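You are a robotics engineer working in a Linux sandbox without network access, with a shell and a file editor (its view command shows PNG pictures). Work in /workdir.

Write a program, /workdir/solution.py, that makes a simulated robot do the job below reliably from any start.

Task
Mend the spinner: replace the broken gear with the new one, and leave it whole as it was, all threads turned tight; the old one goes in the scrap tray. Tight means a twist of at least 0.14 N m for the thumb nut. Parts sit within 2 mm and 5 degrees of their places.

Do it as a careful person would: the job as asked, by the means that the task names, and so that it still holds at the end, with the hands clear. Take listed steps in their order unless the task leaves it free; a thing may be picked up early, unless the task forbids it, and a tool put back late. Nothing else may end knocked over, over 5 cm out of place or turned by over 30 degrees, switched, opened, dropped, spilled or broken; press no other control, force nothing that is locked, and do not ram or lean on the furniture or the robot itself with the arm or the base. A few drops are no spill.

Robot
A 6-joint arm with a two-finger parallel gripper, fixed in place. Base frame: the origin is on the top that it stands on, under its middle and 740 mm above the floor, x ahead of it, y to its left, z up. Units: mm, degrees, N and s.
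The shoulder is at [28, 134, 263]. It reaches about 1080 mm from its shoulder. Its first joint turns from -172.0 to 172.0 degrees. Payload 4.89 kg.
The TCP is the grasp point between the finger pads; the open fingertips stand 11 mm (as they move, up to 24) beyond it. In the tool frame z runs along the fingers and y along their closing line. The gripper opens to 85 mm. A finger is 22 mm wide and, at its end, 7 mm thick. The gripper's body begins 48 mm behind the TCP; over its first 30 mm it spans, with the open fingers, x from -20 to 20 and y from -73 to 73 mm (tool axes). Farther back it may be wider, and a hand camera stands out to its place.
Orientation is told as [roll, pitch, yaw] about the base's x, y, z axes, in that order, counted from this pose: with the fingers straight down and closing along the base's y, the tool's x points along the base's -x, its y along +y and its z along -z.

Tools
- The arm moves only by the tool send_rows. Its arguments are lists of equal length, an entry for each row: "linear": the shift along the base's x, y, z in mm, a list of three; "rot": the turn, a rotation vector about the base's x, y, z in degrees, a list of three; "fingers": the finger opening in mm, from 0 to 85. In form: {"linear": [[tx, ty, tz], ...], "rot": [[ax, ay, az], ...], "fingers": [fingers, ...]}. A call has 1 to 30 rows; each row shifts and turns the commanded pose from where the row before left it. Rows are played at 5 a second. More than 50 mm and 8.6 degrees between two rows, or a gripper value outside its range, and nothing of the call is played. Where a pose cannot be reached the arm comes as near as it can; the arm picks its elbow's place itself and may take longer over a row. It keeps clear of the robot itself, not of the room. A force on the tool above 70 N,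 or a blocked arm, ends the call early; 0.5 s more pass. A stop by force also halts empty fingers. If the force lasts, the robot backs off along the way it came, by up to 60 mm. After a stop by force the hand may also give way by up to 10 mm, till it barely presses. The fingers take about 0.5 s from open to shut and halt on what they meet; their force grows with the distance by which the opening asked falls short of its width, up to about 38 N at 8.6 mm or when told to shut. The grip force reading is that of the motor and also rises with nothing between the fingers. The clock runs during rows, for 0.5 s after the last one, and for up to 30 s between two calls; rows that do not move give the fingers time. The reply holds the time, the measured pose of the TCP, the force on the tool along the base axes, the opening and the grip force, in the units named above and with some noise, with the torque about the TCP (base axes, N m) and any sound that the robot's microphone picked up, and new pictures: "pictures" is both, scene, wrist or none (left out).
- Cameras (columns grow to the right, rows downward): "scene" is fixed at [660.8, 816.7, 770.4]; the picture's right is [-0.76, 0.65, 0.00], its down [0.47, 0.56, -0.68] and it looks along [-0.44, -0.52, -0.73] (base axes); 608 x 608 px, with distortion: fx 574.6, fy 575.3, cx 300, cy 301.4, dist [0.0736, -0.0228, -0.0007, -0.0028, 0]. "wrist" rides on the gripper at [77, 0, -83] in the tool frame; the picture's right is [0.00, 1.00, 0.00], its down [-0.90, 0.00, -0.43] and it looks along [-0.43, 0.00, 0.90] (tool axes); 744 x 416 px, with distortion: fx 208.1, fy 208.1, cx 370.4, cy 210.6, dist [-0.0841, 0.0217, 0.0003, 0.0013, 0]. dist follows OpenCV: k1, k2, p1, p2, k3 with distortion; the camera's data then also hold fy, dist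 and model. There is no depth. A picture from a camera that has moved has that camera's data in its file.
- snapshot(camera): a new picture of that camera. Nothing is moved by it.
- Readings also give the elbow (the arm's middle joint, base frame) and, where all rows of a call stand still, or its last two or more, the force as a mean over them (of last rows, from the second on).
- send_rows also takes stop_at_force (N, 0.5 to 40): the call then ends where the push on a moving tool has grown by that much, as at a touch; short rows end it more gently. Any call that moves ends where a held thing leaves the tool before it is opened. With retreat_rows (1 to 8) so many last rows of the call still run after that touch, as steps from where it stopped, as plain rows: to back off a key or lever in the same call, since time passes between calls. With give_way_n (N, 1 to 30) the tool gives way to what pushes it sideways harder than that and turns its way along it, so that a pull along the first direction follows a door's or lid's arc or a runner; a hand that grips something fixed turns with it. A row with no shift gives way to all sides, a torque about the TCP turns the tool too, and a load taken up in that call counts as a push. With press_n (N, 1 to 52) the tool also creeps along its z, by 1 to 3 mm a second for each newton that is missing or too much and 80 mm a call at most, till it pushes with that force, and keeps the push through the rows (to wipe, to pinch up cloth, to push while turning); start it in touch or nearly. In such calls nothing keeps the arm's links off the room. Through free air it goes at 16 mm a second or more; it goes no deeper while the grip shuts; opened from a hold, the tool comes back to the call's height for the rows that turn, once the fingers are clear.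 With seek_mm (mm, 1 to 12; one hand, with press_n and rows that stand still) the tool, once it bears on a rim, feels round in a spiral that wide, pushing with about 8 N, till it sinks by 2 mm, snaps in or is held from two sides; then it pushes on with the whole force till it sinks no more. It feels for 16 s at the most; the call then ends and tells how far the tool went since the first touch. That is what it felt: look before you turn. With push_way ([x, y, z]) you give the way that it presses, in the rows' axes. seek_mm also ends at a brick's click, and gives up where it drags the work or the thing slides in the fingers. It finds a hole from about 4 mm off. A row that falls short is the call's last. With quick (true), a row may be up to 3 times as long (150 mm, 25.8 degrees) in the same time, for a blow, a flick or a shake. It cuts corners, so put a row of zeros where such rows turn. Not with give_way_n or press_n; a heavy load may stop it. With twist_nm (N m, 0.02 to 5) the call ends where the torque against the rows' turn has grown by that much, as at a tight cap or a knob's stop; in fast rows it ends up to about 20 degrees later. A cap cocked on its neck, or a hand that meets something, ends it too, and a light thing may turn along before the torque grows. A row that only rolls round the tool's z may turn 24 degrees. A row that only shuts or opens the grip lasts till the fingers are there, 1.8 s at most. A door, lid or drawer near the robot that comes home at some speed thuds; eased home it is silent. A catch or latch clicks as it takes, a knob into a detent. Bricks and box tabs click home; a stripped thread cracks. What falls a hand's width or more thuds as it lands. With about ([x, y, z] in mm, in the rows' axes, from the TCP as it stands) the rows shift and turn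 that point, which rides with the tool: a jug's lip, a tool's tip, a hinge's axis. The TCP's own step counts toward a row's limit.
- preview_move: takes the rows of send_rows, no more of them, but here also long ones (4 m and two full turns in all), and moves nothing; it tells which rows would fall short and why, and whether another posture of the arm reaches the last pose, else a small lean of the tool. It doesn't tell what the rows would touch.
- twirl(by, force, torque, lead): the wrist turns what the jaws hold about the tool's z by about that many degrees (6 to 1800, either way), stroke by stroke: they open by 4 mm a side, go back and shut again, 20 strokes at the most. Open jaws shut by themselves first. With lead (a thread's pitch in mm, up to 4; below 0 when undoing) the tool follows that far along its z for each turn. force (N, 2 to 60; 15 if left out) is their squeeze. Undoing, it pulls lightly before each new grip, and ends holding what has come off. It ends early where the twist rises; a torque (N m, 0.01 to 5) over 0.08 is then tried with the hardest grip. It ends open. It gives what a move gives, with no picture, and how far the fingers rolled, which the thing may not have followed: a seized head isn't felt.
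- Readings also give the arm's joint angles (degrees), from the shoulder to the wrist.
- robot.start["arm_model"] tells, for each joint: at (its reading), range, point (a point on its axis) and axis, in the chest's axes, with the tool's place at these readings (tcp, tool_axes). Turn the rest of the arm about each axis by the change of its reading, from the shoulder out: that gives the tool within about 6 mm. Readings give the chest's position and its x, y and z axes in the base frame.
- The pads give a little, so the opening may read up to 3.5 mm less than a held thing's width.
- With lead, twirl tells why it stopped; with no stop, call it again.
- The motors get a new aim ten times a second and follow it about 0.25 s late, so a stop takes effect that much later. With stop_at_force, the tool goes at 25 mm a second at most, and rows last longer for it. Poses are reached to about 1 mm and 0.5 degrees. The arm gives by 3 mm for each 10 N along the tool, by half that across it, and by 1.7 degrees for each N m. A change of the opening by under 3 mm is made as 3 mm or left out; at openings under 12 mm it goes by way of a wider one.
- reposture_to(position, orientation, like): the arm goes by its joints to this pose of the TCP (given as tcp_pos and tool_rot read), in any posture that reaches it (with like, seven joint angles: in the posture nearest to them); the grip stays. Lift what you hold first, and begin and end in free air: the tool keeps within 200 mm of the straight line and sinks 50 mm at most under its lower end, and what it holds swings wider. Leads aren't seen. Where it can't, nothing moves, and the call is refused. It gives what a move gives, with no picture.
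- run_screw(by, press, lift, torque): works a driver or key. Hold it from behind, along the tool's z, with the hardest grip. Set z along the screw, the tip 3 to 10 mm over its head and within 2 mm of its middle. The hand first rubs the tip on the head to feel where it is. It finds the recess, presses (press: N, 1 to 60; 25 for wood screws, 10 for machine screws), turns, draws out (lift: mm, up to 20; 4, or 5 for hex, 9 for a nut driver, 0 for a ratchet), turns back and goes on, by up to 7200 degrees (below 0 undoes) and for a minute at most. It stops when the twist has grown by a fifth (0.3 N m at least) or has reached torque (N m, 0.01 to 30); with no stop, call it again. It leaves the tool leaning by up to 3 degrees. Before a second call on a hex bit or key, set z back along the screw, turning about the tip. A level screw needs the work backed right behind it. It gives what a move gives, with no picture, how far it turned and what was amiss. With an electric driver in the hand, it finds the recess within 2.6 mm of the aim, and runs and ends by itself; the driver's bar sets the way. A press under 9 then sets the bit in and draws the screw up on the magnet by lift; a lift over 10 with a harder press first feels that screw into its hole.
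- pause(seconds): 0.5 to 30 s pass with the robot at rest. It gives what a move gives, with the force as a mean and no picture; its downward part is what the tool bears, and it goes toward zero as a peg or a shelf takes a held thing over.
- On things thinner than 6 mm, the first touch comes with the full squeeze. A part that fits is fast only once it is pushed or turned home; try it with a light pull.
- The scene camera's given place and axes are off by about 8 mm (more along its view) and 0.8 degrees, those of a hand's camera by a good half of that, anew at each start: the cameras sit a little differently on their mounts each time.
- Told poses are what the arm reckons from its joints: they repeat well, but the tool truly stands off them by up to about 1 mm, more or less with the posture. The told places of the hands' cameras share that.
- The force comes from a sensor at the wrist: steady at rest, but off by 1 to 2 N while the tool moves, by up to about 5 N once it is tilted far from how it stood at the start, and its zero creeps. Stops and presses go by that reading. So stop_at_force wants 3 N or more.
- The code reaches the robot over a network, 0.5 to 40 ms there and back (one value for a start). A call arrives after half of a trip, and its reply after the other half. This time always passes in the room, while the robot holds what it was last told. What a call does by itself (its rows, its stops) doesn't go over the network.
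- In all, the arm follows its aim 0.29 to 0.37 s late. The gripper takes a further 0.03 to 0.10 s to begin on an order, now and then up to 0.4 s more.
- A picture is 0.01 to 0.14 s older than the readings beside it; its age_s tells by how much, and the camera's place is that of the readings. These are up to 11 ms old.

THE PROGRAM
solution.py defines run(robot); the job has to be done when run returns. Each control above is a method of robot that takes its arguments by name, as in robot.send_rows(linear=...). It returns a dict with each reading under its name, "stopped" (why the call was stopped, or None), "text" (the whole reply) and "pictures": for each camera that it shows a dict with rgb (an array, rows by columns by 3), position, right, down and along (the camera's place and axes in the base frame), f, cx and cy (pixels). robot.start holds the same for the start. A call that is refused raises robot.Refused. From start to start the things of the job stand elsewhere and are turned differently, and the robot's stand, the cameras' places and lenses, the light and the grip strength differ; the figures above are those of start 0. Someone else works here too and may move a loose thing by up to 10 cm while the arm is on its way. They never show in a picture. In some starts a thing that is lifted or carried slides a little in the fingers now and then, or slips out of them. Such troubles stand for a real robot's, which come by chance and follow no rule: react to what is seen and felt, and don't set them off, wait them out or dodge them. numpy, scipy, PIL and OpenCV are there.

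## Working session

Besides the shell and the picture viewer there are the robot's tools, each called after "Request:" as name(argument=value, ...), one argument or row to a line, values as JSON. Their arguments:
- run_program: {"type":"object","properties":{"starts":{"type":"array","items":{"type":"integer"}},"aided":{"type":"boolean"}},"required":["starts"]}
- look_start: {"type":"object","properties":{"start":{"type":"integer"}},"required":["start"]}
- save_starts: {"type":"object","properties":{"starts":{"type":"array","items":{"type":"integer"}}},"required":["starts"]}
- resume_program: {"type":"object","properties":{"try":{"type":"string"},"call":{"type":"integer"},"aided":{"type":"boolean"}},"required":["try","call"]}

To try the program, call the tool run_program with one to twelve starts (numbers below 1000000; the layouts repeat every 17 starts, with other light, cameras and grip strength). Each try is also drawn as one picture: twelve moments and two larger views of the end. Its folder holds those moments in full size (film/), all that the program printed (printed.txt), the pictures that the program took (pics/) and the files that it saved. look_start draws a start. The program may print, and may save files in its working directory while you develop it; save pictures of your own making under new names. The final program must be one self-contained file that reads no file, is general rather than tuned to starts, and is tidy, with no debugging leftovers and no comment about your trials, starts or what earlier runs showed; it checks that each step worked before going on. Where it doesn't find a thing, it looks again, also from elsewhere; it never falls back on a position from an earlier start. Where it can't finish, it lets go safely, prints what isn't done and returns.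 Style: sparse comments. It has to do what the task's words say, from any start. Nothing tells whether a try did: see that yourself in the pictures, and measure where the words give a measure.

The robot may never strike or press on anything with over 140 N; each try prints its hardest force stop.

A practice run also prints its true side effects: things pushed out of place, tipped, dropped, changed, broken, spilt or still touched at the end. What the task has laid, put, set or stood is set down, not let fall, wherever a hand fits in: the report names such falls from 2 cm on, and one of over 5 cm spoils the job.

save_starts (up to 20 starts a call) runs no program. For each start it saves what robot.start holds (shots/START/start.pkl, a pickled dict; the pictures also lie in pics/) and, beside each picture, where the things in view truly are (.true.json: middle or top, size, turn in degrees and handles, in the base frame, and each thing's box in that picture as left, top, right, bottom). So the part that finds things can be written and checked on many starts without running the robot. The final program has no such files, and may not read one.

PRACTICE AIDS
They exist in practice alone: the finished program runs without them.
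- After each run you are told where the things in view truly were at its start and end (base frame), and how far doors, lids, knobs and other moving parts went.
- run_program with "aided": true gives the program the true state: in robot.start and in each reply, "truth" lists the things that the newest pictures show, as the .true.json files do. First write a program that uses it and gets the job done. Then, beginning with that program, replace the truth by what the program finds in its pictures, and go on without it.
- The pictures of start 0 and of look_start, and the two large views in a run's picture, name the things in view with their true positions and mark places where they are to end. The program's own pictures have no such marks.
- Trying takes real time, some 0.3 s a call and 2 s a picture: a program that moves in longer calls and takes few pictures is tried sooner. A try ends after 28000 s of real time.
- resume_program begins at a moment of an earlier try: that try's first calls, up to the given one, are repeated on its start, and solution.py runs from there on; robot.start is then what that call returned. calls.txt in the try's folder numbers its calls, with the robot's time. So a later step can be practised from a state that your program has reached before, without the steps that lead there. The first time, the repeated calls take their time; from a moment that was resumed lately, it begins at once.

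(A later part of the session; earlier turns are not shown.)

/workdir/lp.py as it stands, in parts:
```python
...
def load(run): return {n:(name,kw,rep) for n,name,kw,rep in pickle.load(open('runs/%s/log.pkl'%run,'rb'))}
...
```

```bash
cd /workdir; ls runs/030_start2026/pics | head -4; cat runs/030_start2026/pics/003_wrist.json 2>/dev/null | head -c 600; echo; python3 - <<'E'
import glob,json,numpy as np,os
for d in sorted(glob.glob('runs/029_*')+glob.glob('runs/030_*')):
    fs=sorted(glob.glob(d+'/pics/*_wrist.json'))
    z=[]
    for f in fs:
        j=json.load(open(f)); p=j.get('position') or j.get('camera',{}).get('position')
        z.append(int(round(p[2]-83)))
    print(d[9:],len(z),' '.join(map(str,z[10:])))
E
```

```text
000_scene.json
000_scene.png
000_wrist.json
000_wrist.png
{"position": [202.6, 561.6, 419.1], "right": [-0.99, -0.1411, 0.0029], "down": [-0.1262, 0.895, 0.4278], "along": [-0.063, 0.4232, -0.9039], "f": 208.1, "cx": 370.4, "cy": 210.6, "fy": 208.1, "dist": [-0.0841, 0.0217, 0.0003, 0.0013, 0], "model": "radial", "age_s": 0.022}
start2006 52 160 160 160 159 160 130 159 160 159 159 159 129 160 129 130 200 129 95 130 199 129 72 44 44 127 129 130 72 49 48 128 129 129 48 26 26 103 130 48 26 26 104
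start2007 45 160 129 160 159 130 160 129 130 200 129 95 129 199 129 71 44 44 126 130 130 72 49 49 128 129 129 48 26 26 104 130 48 27 27 104
start2008 44 160 130 160 129 160 129 130 200 129 94 130 199 130 72 45 45 128 130 130 72 49 49 128 130 129 48 26 26 103 130 48 26 26 104
start2009 49 159 130 160 130 160 129 130 200 130 96 130 199 129 72 130 130 144 144 72 44 44 128 129 129 72 49 49 127 129 129 48 27 27 104 130 48 26 26 104
start2010 44 160 130 159 130 159 129 130 200 129 94 129 200 130 71 45 45 128 129 129 72 49 48 128 128 129 48 26 26 103 129 48 26 26 104
start2011 50 160 130 160 130 160 129 129 199 130 94 130 200 130 72 44 44 127 129 129 72 44 44 128 129 130 72 49 49 128 129 130 48 26 26 104 130 49 26 26 103
start2012 61 160 129 160 130 159 129 130 200 129 93 130 199 130 72 45 44 128 129 129 71 49 49 128 129 129 48 26 26 103 130 48 26 27 130 129 145 145 48 160 129 130 144 144 160 130 144 144 48 26 26 104
start2013 44 160 130 159 130 159 130 130 200 129 95 129 199 130 72 44 44 127 130 129 72 50 50 128 129 130 48 26 26 103 129 49 26 26 104
start2014 44 160 129 159 130 160 130 129 200 129 95 130 200 129 72 44 44 127 130 130 72 49 49 128 129 130 48 26 26 104 130 48 26 26 104
start2015 49 159 129 159 130 160 129 129 199 129 95 146 211 137 166 146 130 145 144 72 45 45 129 129 129 72 49 49 127 130 129 47 27 26 104 129 48 26 26 104
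start2016 56 159 130 160 160 129 161 130 130 199 129 95 129 200 130 72 129 129 146 145 72 44 44 127 129 130 72 49 49 128 129 129 48 26 26 104 130 48 26 26 104 130 129 48 26 26 104
start2017 44 159 130 159 130 160 129 130 199 129 94 129 200 130 72 44 44 128 130 130 72 49 50 128 129 129 48 26 26 104 130 48 26 26 104
start2018 44 160 130 160 130 160 130 129 200 130 95 130 199 129 73 44 44 127 129 130 72 49 49 127 129 129 48 26 27 104 130 49 27 27 104
start2019 44 160 130 160 130 160 129 130 199 130 95 130 200 130 72 45 45 128 129 129 72 49 49 128 129 130 48 27 27 105 130 48 27 27 104
start2020 44 159 130 159 130 160 130 129 199 129 95 130 200 129 72 45 44 128 130 130 72 49 50 128 129 129 48 26 26 104 130 49 27 27 105
start2021 44 159 130 159 129 160 130 129 199 130 95 130 200 130 72 45 45 128 130 129 73 49 50 128 129 130 48 26 26 103 130 48 26 26 104
start2022 44 159 129 160 129 159 129 130 200 130 94 129 199 129 72 44 44 128 129 130 71 49 49 128 130 130 49 26 26 104 130 48 26 26 104
start2023 57 160 160 160 160 159 130 159 160 160 160 160 130 160 130 130 199 129 95 130 200 129 72 45 45 129 130 130 71 129 130 145 144 72 49 49 128 130 129 48 26 26 103 130 48 26 26 104
start2024 61 159 130 130 145 144 160 160 130 160 130 159 130 129 199 130 94 130 200 130 72 44 44 128 129 130 72 49 49 127 130 129 48 26 27 104 130 145 145 160 130 130 145 144 61 130 145 145 48 26 26 103
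start2025 49 159 130 159 130 159 129 130 199 130 94 130 200 130 72 44 45 128 129 129 72 129 129 145 145 72 49 49 127 129 129 48 26 26 103 129 48 27 27 104
start2026 66 156 126 156 126 156 126 125 196 126 91 126 196 126 68 41 41 124 126 127 68 46 47 125 126 126 44 23 23 126 126 141 141 44 156 126 126 141 141 44 156 126 142 141 156 126 141 140 45 23 23 100 126 44 23 23 100
start2032 54 158 129 158 129 159 129 129 144 144 159 129 129 198 129 94 147 211 137 165 145 129 144 144 71 43 44 126 129 129 71 48 48 126 128 128 47 25 25 102 128 47 25 25 103
start2033 45 159 129 160 159 129 159 129 130 200 129 95 130 200 129 72 45 45 127 129 129 71 48 48 127 129 129 47 26 26 104 129 48 26 26 104
start2038 49 160 129 160 130 160 130 130 200 130 95 130 200 130 72 45 45 128 129 130 72 130 130 144 144 72 49 49 128 129 129 49 26 26 104 130 48 26 26 103
```

```bash
cd /workdir && python3 - <<'E'
import glob,cv2,numpy as np
sel={'029_start2011':[26,27,28,29,30,31],'029_start2012':[42,43,44,47,50,55],'029_start2016':[24,25,48,49,50,51],'030_start2024':[11,12,13,45,48,53],'030_start2026':[38,39,40,43,46,52],'030_start2032':[15,16,17,18,19,21]}
rows=[]
for r,idx in sel.items():
    fs=sorted(glob.glob('runs/%s/pics/*_wrist.png'%r)); row=[]
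    for i in idx:
        im=cv2.imread(fs[i]); h,w=im.shape[:2]; im=cv2.resize(im[:,w//2-230:w//2+230],(310,280))
        cv2.putText(im,'%s #%d'%(r[-4:],i),(4,16),0,0.55,(255,255,255),2); row.append(im)
    rows.append(np.hstack(row))
cv2.imwrite('pics/events.png',np.vstack(rows))
E
```

```text
(no output)
```

View /workdir/pics/events.png

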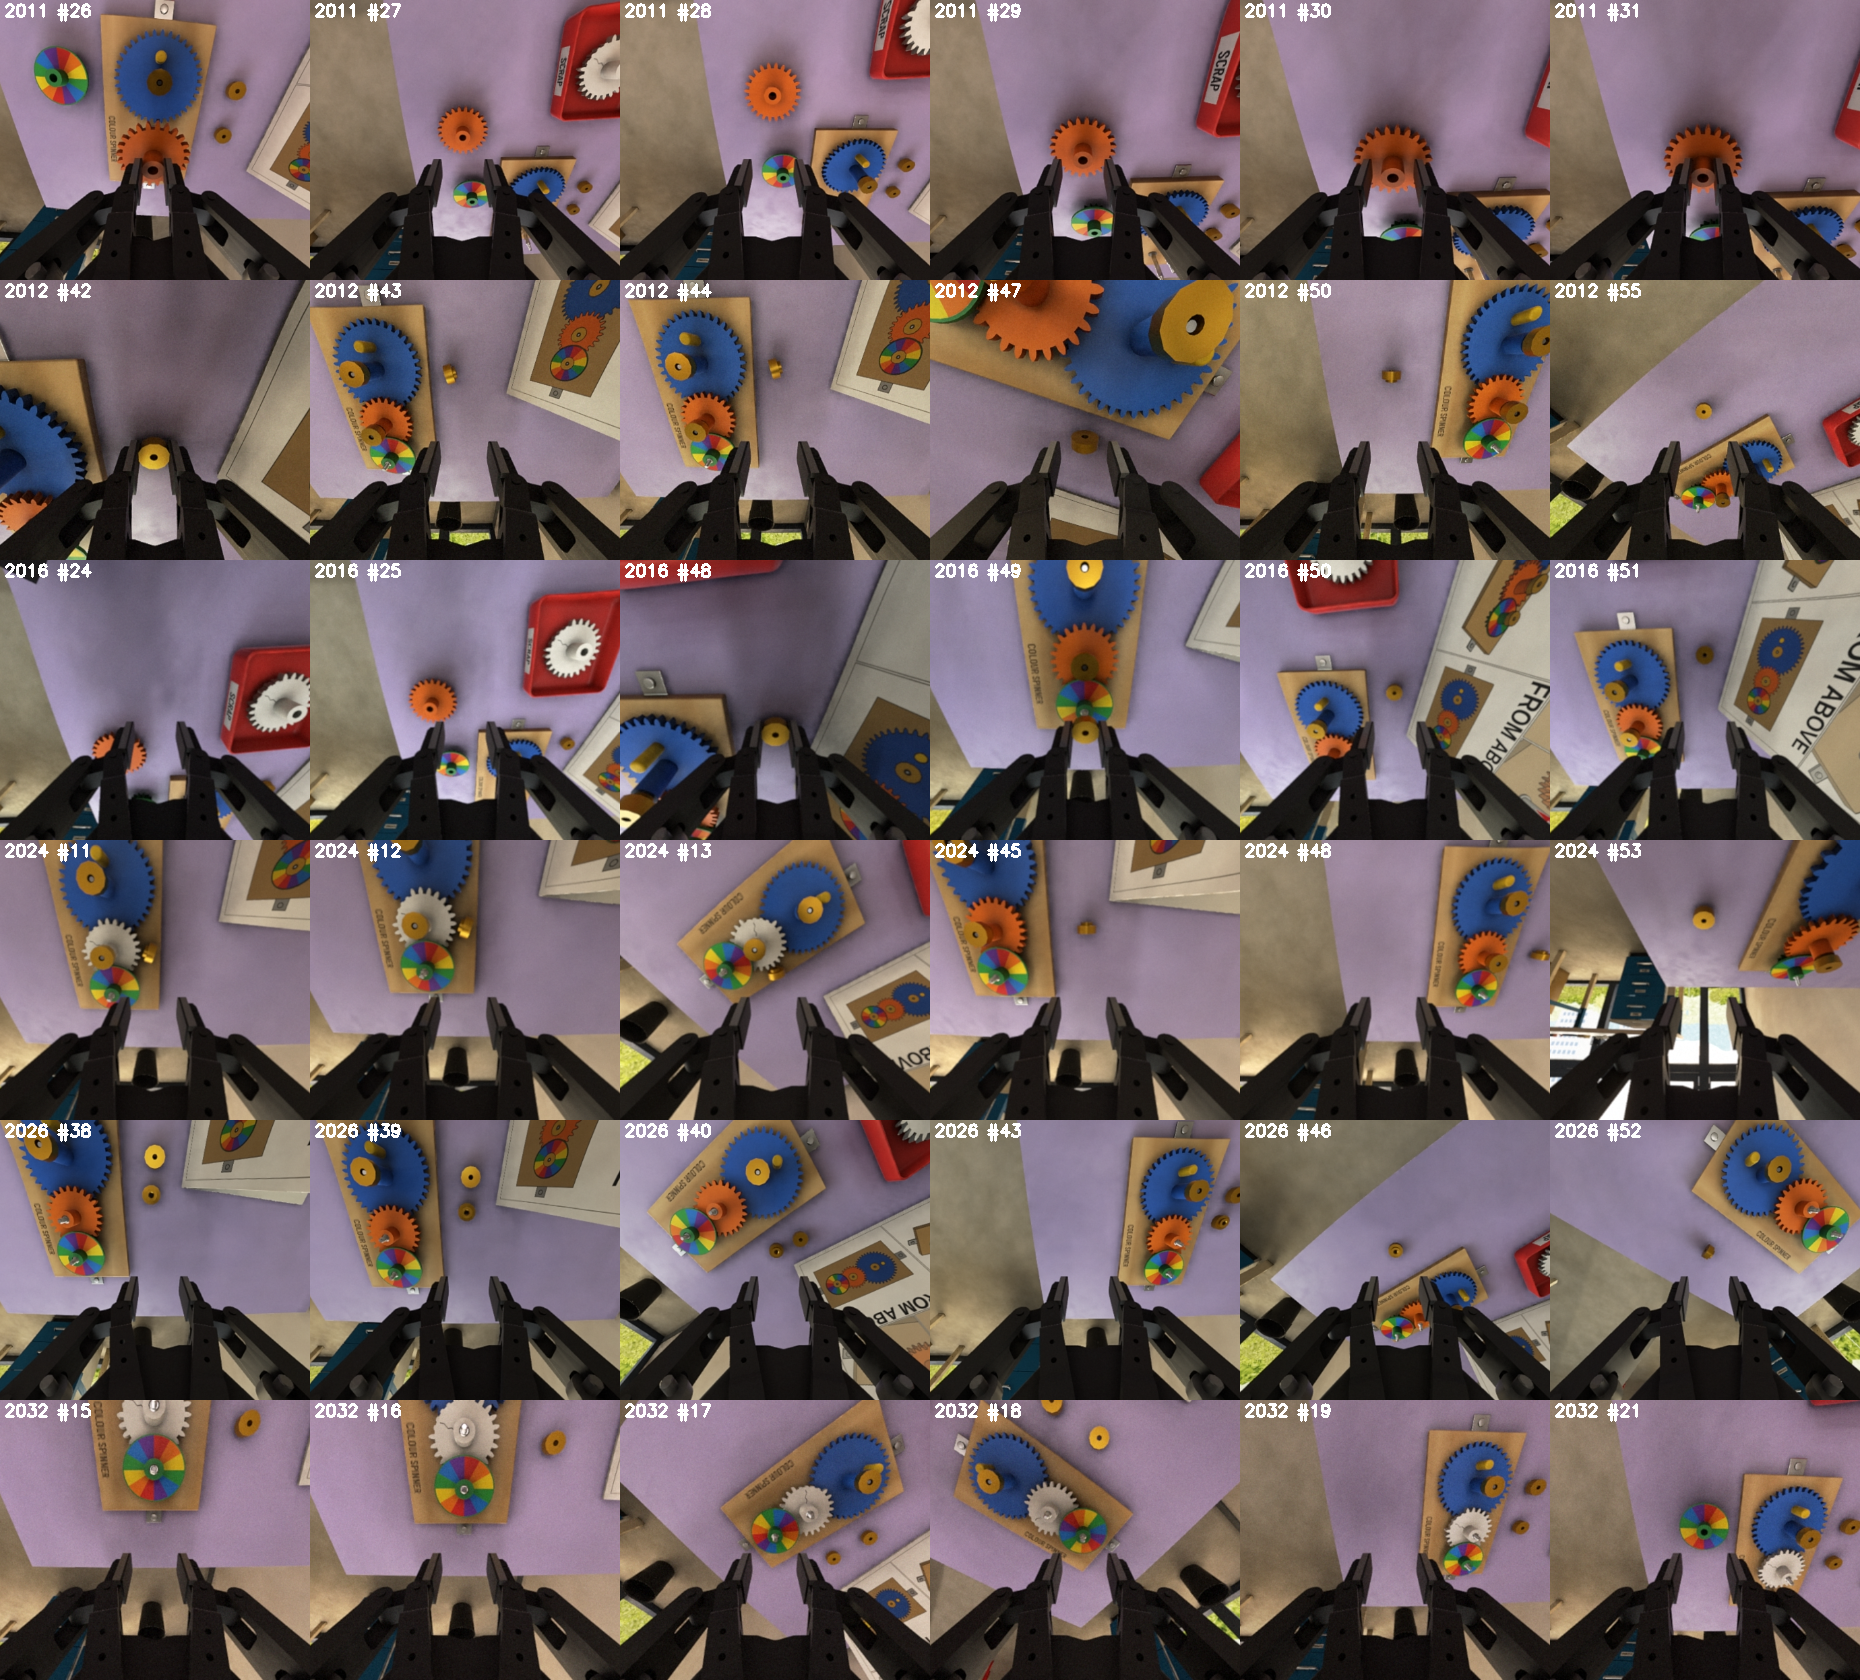

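```bash
cd /workdir && python3 - <<'E'
import glob,cv2,numpy as np
ims=[]
for d in sorted(glob.glob('runs/029_*')+glob.glob('runs/030_*')):
    im=cv2.resize(cv2.imread(sorted(glob.glob(d+'/film/*.png'))[-1]),(300,300),interpolation=cv2.INTER_AREA); cv2.putText(im,d[-4:],(4,16),0,0.55,(255,255,255),2); ims.append(im)
row=[]
for r,i in (('029_start2009',24),('030_start2023',38),('030_start2025',30),('030_start2038',30),('029_start2015',21),('029_start2015',22)):
    im=cv2.imread(sorted(glob.glob('runs/%s/pics/*_wrist.png'%r))[i]); w=im.shape[1]; im=cv2.resize(im[:,w//2-208:w//2+208],(300,300)); cv2.putText(im,'%s #%d'%(r[-4:],i),(4,16),0,0.55,(255,255,255),2); row.append(im)
cv2.imwrite('pics/ends.png',np.vstack([np.hstack(ims[k:k+6]) for k in range(0,24,6)]+[np.hstack(row)]))
E
cat exp_tight.py; tail -2 runs/030_start2026/calls.txt
```

```text
def run(robot):
    job = Job(robot); arm = job.arm; arm.opening = OPEN
    axles = np.array(AXLES).reshape(3, 2)
    job.heading = bearing(axles[2] - axles[0])
    for name, axle in zip(('wheel', 'gear', 'crank'), axles[::-1]):
        nut = Part(name, NUT, 'brass', axle, NUT_SEAT)
        pose = Grip().pose(nut)
        job.travel(pose + [0, 0, 28])
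        arm.sink(pose[2], slow=2)
        idle = job.regrip_nut(nut, arm.wrist)
        tw = [arm.twist - idle]
        for _ in range(34):
            arm.roll(1.5, still=0); tw.append(arm.twist - idle)
        print(name, np.round(tw, 2).tolist())
        arm.release(); arm.rise(TRAVEL)
438 899.6 s send_rows
439 902.4 s send_rows
```

View /workdir/pics/ends.png

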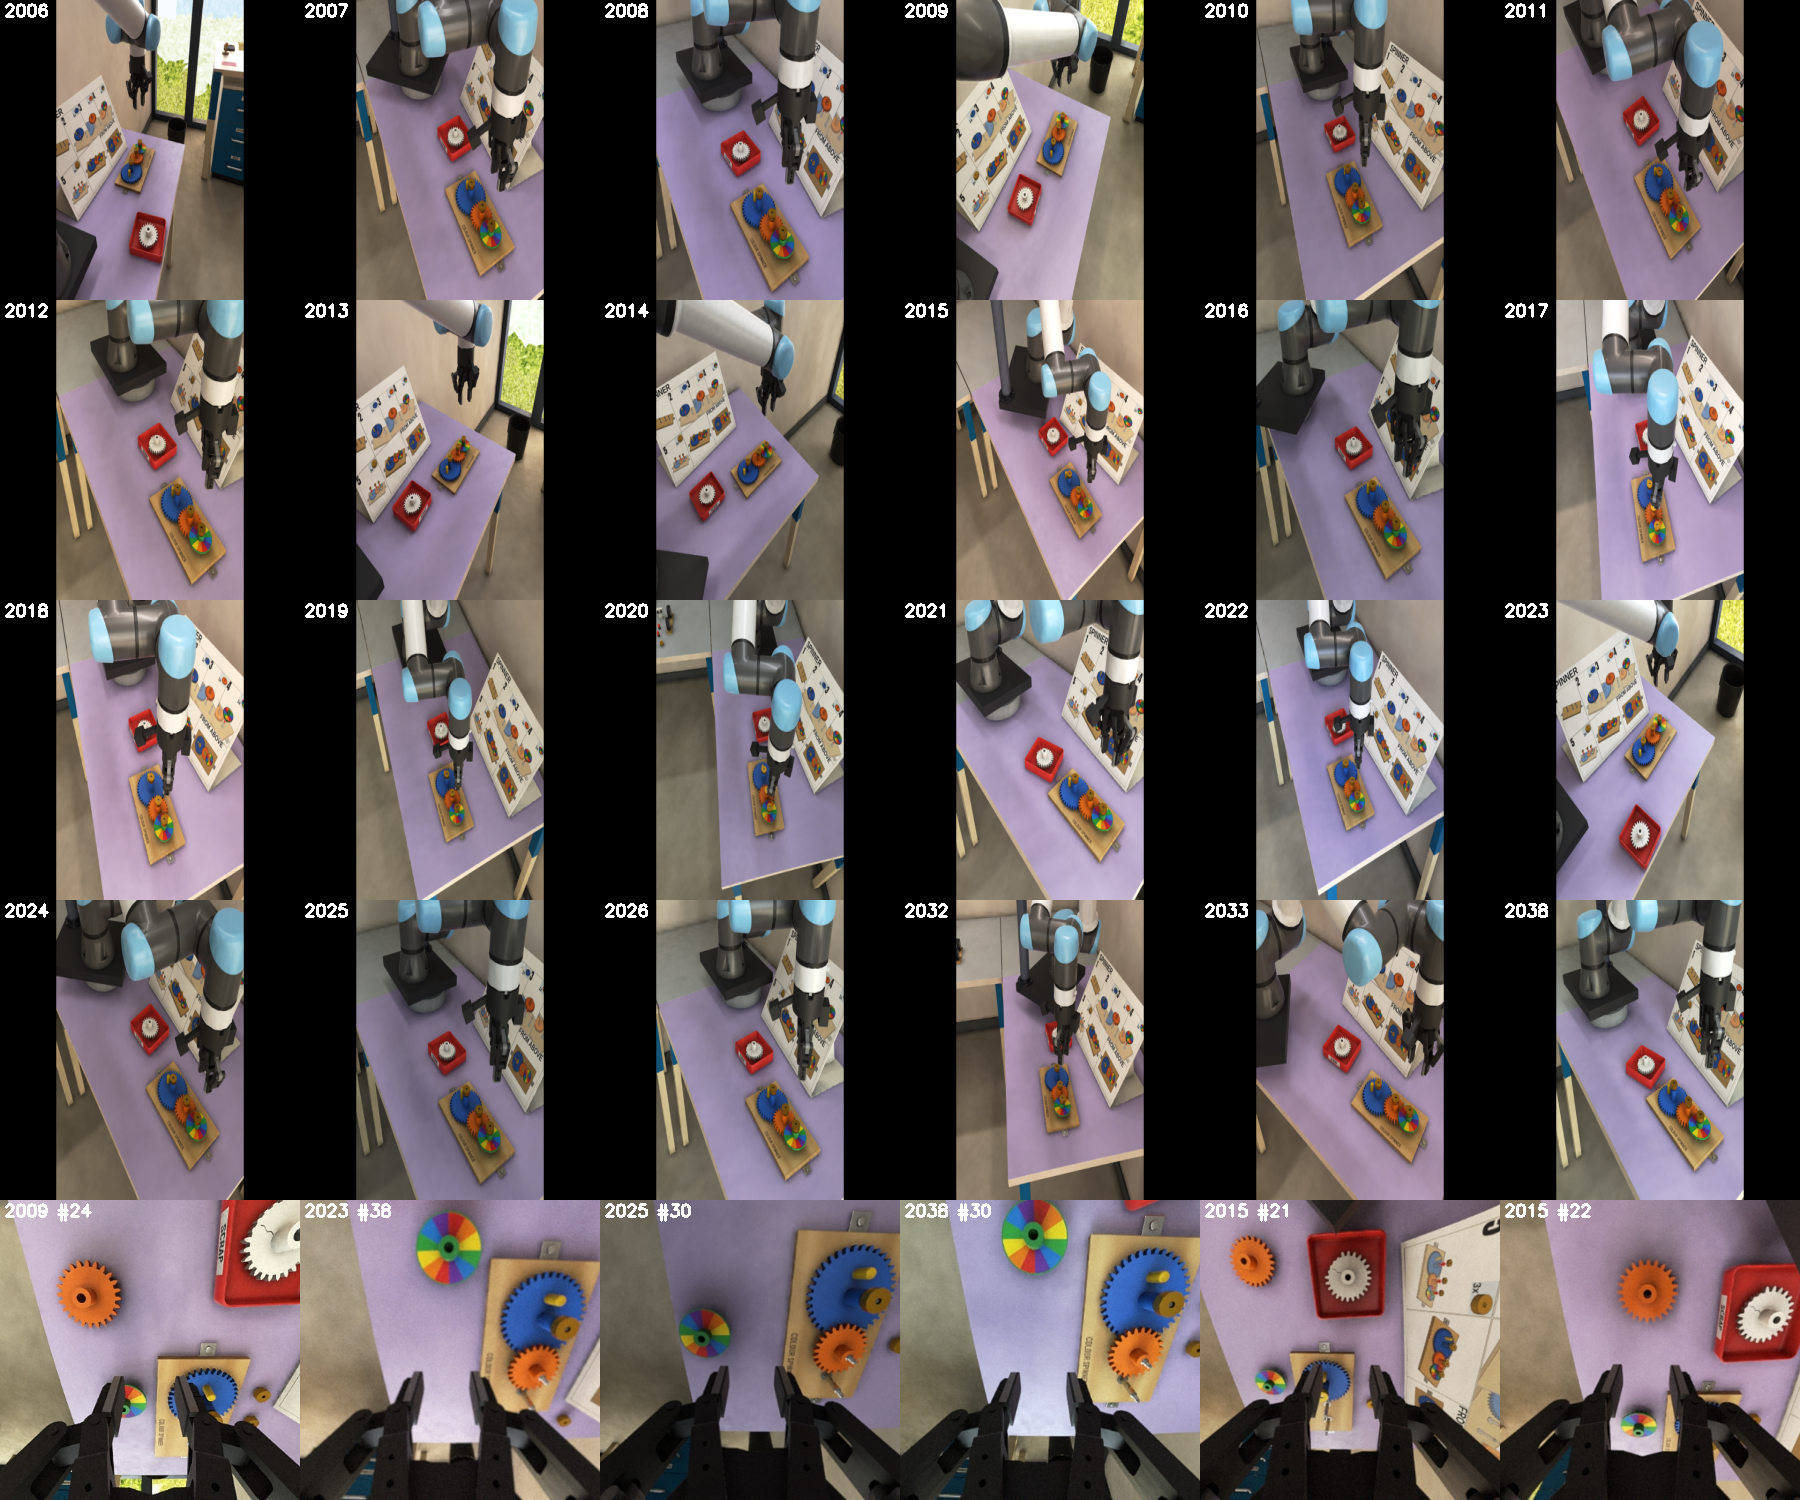

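```bash
cd /workdir && python3 - <<'E'
s=open('final_v7.py').read()
s+='\nAXLES=[180,575.3,180,647.9,180,702.5]\n'+open('exp_tight.py').read()
open('solution.py','w').write(s)
E
```

```text
(no output)
```

Request:
resume_program(
  try="030_start2026",
  call=439,
)

```text
start 2026: the program ran to its end; ended at 1034 s after 127 calls; force stops 0; side effects: none; picture: runs/031_start2026/film.png
truly, at the start (base frame, mm): crank gear middle [180.0, 575.0, 33.0], turned 90.0 degrees; new gear middle [267.0, 421.0, 19.0], turned -50.0 degrees; colour wheel middle [180.0, 703.0, 33.0], turned 90.0 degrees; thumb nut middle [180.0, 575.0, 59.0], turned 90.0 degrees; thumb nut middle [180.0, 648.0, 59.0], turned 90.0 degrees; thumb nut middle [180.0, 703.0, 59.0], turned 90.0 degrees; broken gear middle [180.0, 648.0, 33.0], turned 90.0 degrees; scrap tray top [130.0, 360.0, 4.0], turned 94.0 degrees
truly, at the end (base frame, mm): crank gear middle [180.0, 575.0, 33.0], turned 90.0 degrees; new gear middle [180.0, 648.0, 33.0], turned -30.0 degrees; colour wheel middle [180.0, 703.0, 33.0], turned 90.0 degrees; thumb nut middle [180.0, 575.0, 60.0], turned 141.0 degrees; thumb nut middle [180.0, 648.0, 60.0], turned -53.0 degrees; thumb nut middle [180.0, 703.0, 60.0], turned 90.0 degrees; broken gear middle [130.0, 360.0, 23.0], turned 90.0 degrees; scrap tray top [130.0, 360.0, 4.0], turned 94.0 degrees; scrap tray middle [130.0, 360.0, 15.0], turned 94.0 degrees; leaflet middle [-84.0, 413.0, 133.0], turned 84.0 degrees
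wheel [-0.02, -0.21, -0.21, -0.19, -0.16, -0.16, -0.14, -0.16, -0.13, -0.13, -0.09, -0.07, -0.07, -0.04, -0.03, -0.03, -0.03, -0.03, -0.03, -0.06, -0.03, 0.0, -0.04, -0.02, -0.02, -0.01, -0.01, -0.02, -0.03, -0.01, -0.01, -0.04, -0.02, 0.0, -0.03]
gear [0.01, -0.17, -0.14, -0.19, -0.22, -0.2, -0.18, -0.18, -0.17, -0.14, -0.16, -0.13, -0.1, -0.11, -0.09, -0.07, -0.04, -0.06, -0.06, -0.06, -0.05, -0.06, -0.08, -0.05, -0.04, -0.03, -0.04, -0.05, -0.07, -0.06, -0.06, -0.07, -0.04, -0.06, -0.03]
crank [0.0, -0.26, -0.27, -0.27, -0.24, -0.24, -0.22, -0.23, -0.22, -0.2, -0.18, -0.15, -0.14, -0.13, -0.1, -0.11, -0.08, -0.05, -0.04, -0.04, -0.02, -0.01, -0.03, -0.03, -0.01, -0.02, -0.01, -0.01, -0.02, -0.04, -0.03, -0.01, -0.03, -0.01, -0.01]
```

```bash
cd /workdir && cp final_v7.py solution.py && md5sum solution.py runs/029_start2006/solution.py runs/030_start2038/solution.py; grep -c "dbg\|traceback\|pickle\|truth" solution.py; tail -14 solution.py
```

```text
fd42b88a36bfef271617cb714f8398ad  solution.py
fd42b88a36bfef271617cb714f8398ad  runs/029_start2006/solution.py
fd42b88a36bfef271617cb714f8398ad  runs/030_start2038/solution.py
0
                    raise Trouble(trouble)


def run(robot):
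    job = Job(robot)
    for name, step, arguments in job.steps():
        try:
            job.persist(step, arguments)
        except Trouble as trouble:
            job.give_up()
            print('Not done: %s (%s), nor the steps after it.' % (name, trouble))
            return
    job.arm.rise(220)
    print('The spinner is mended.')
```

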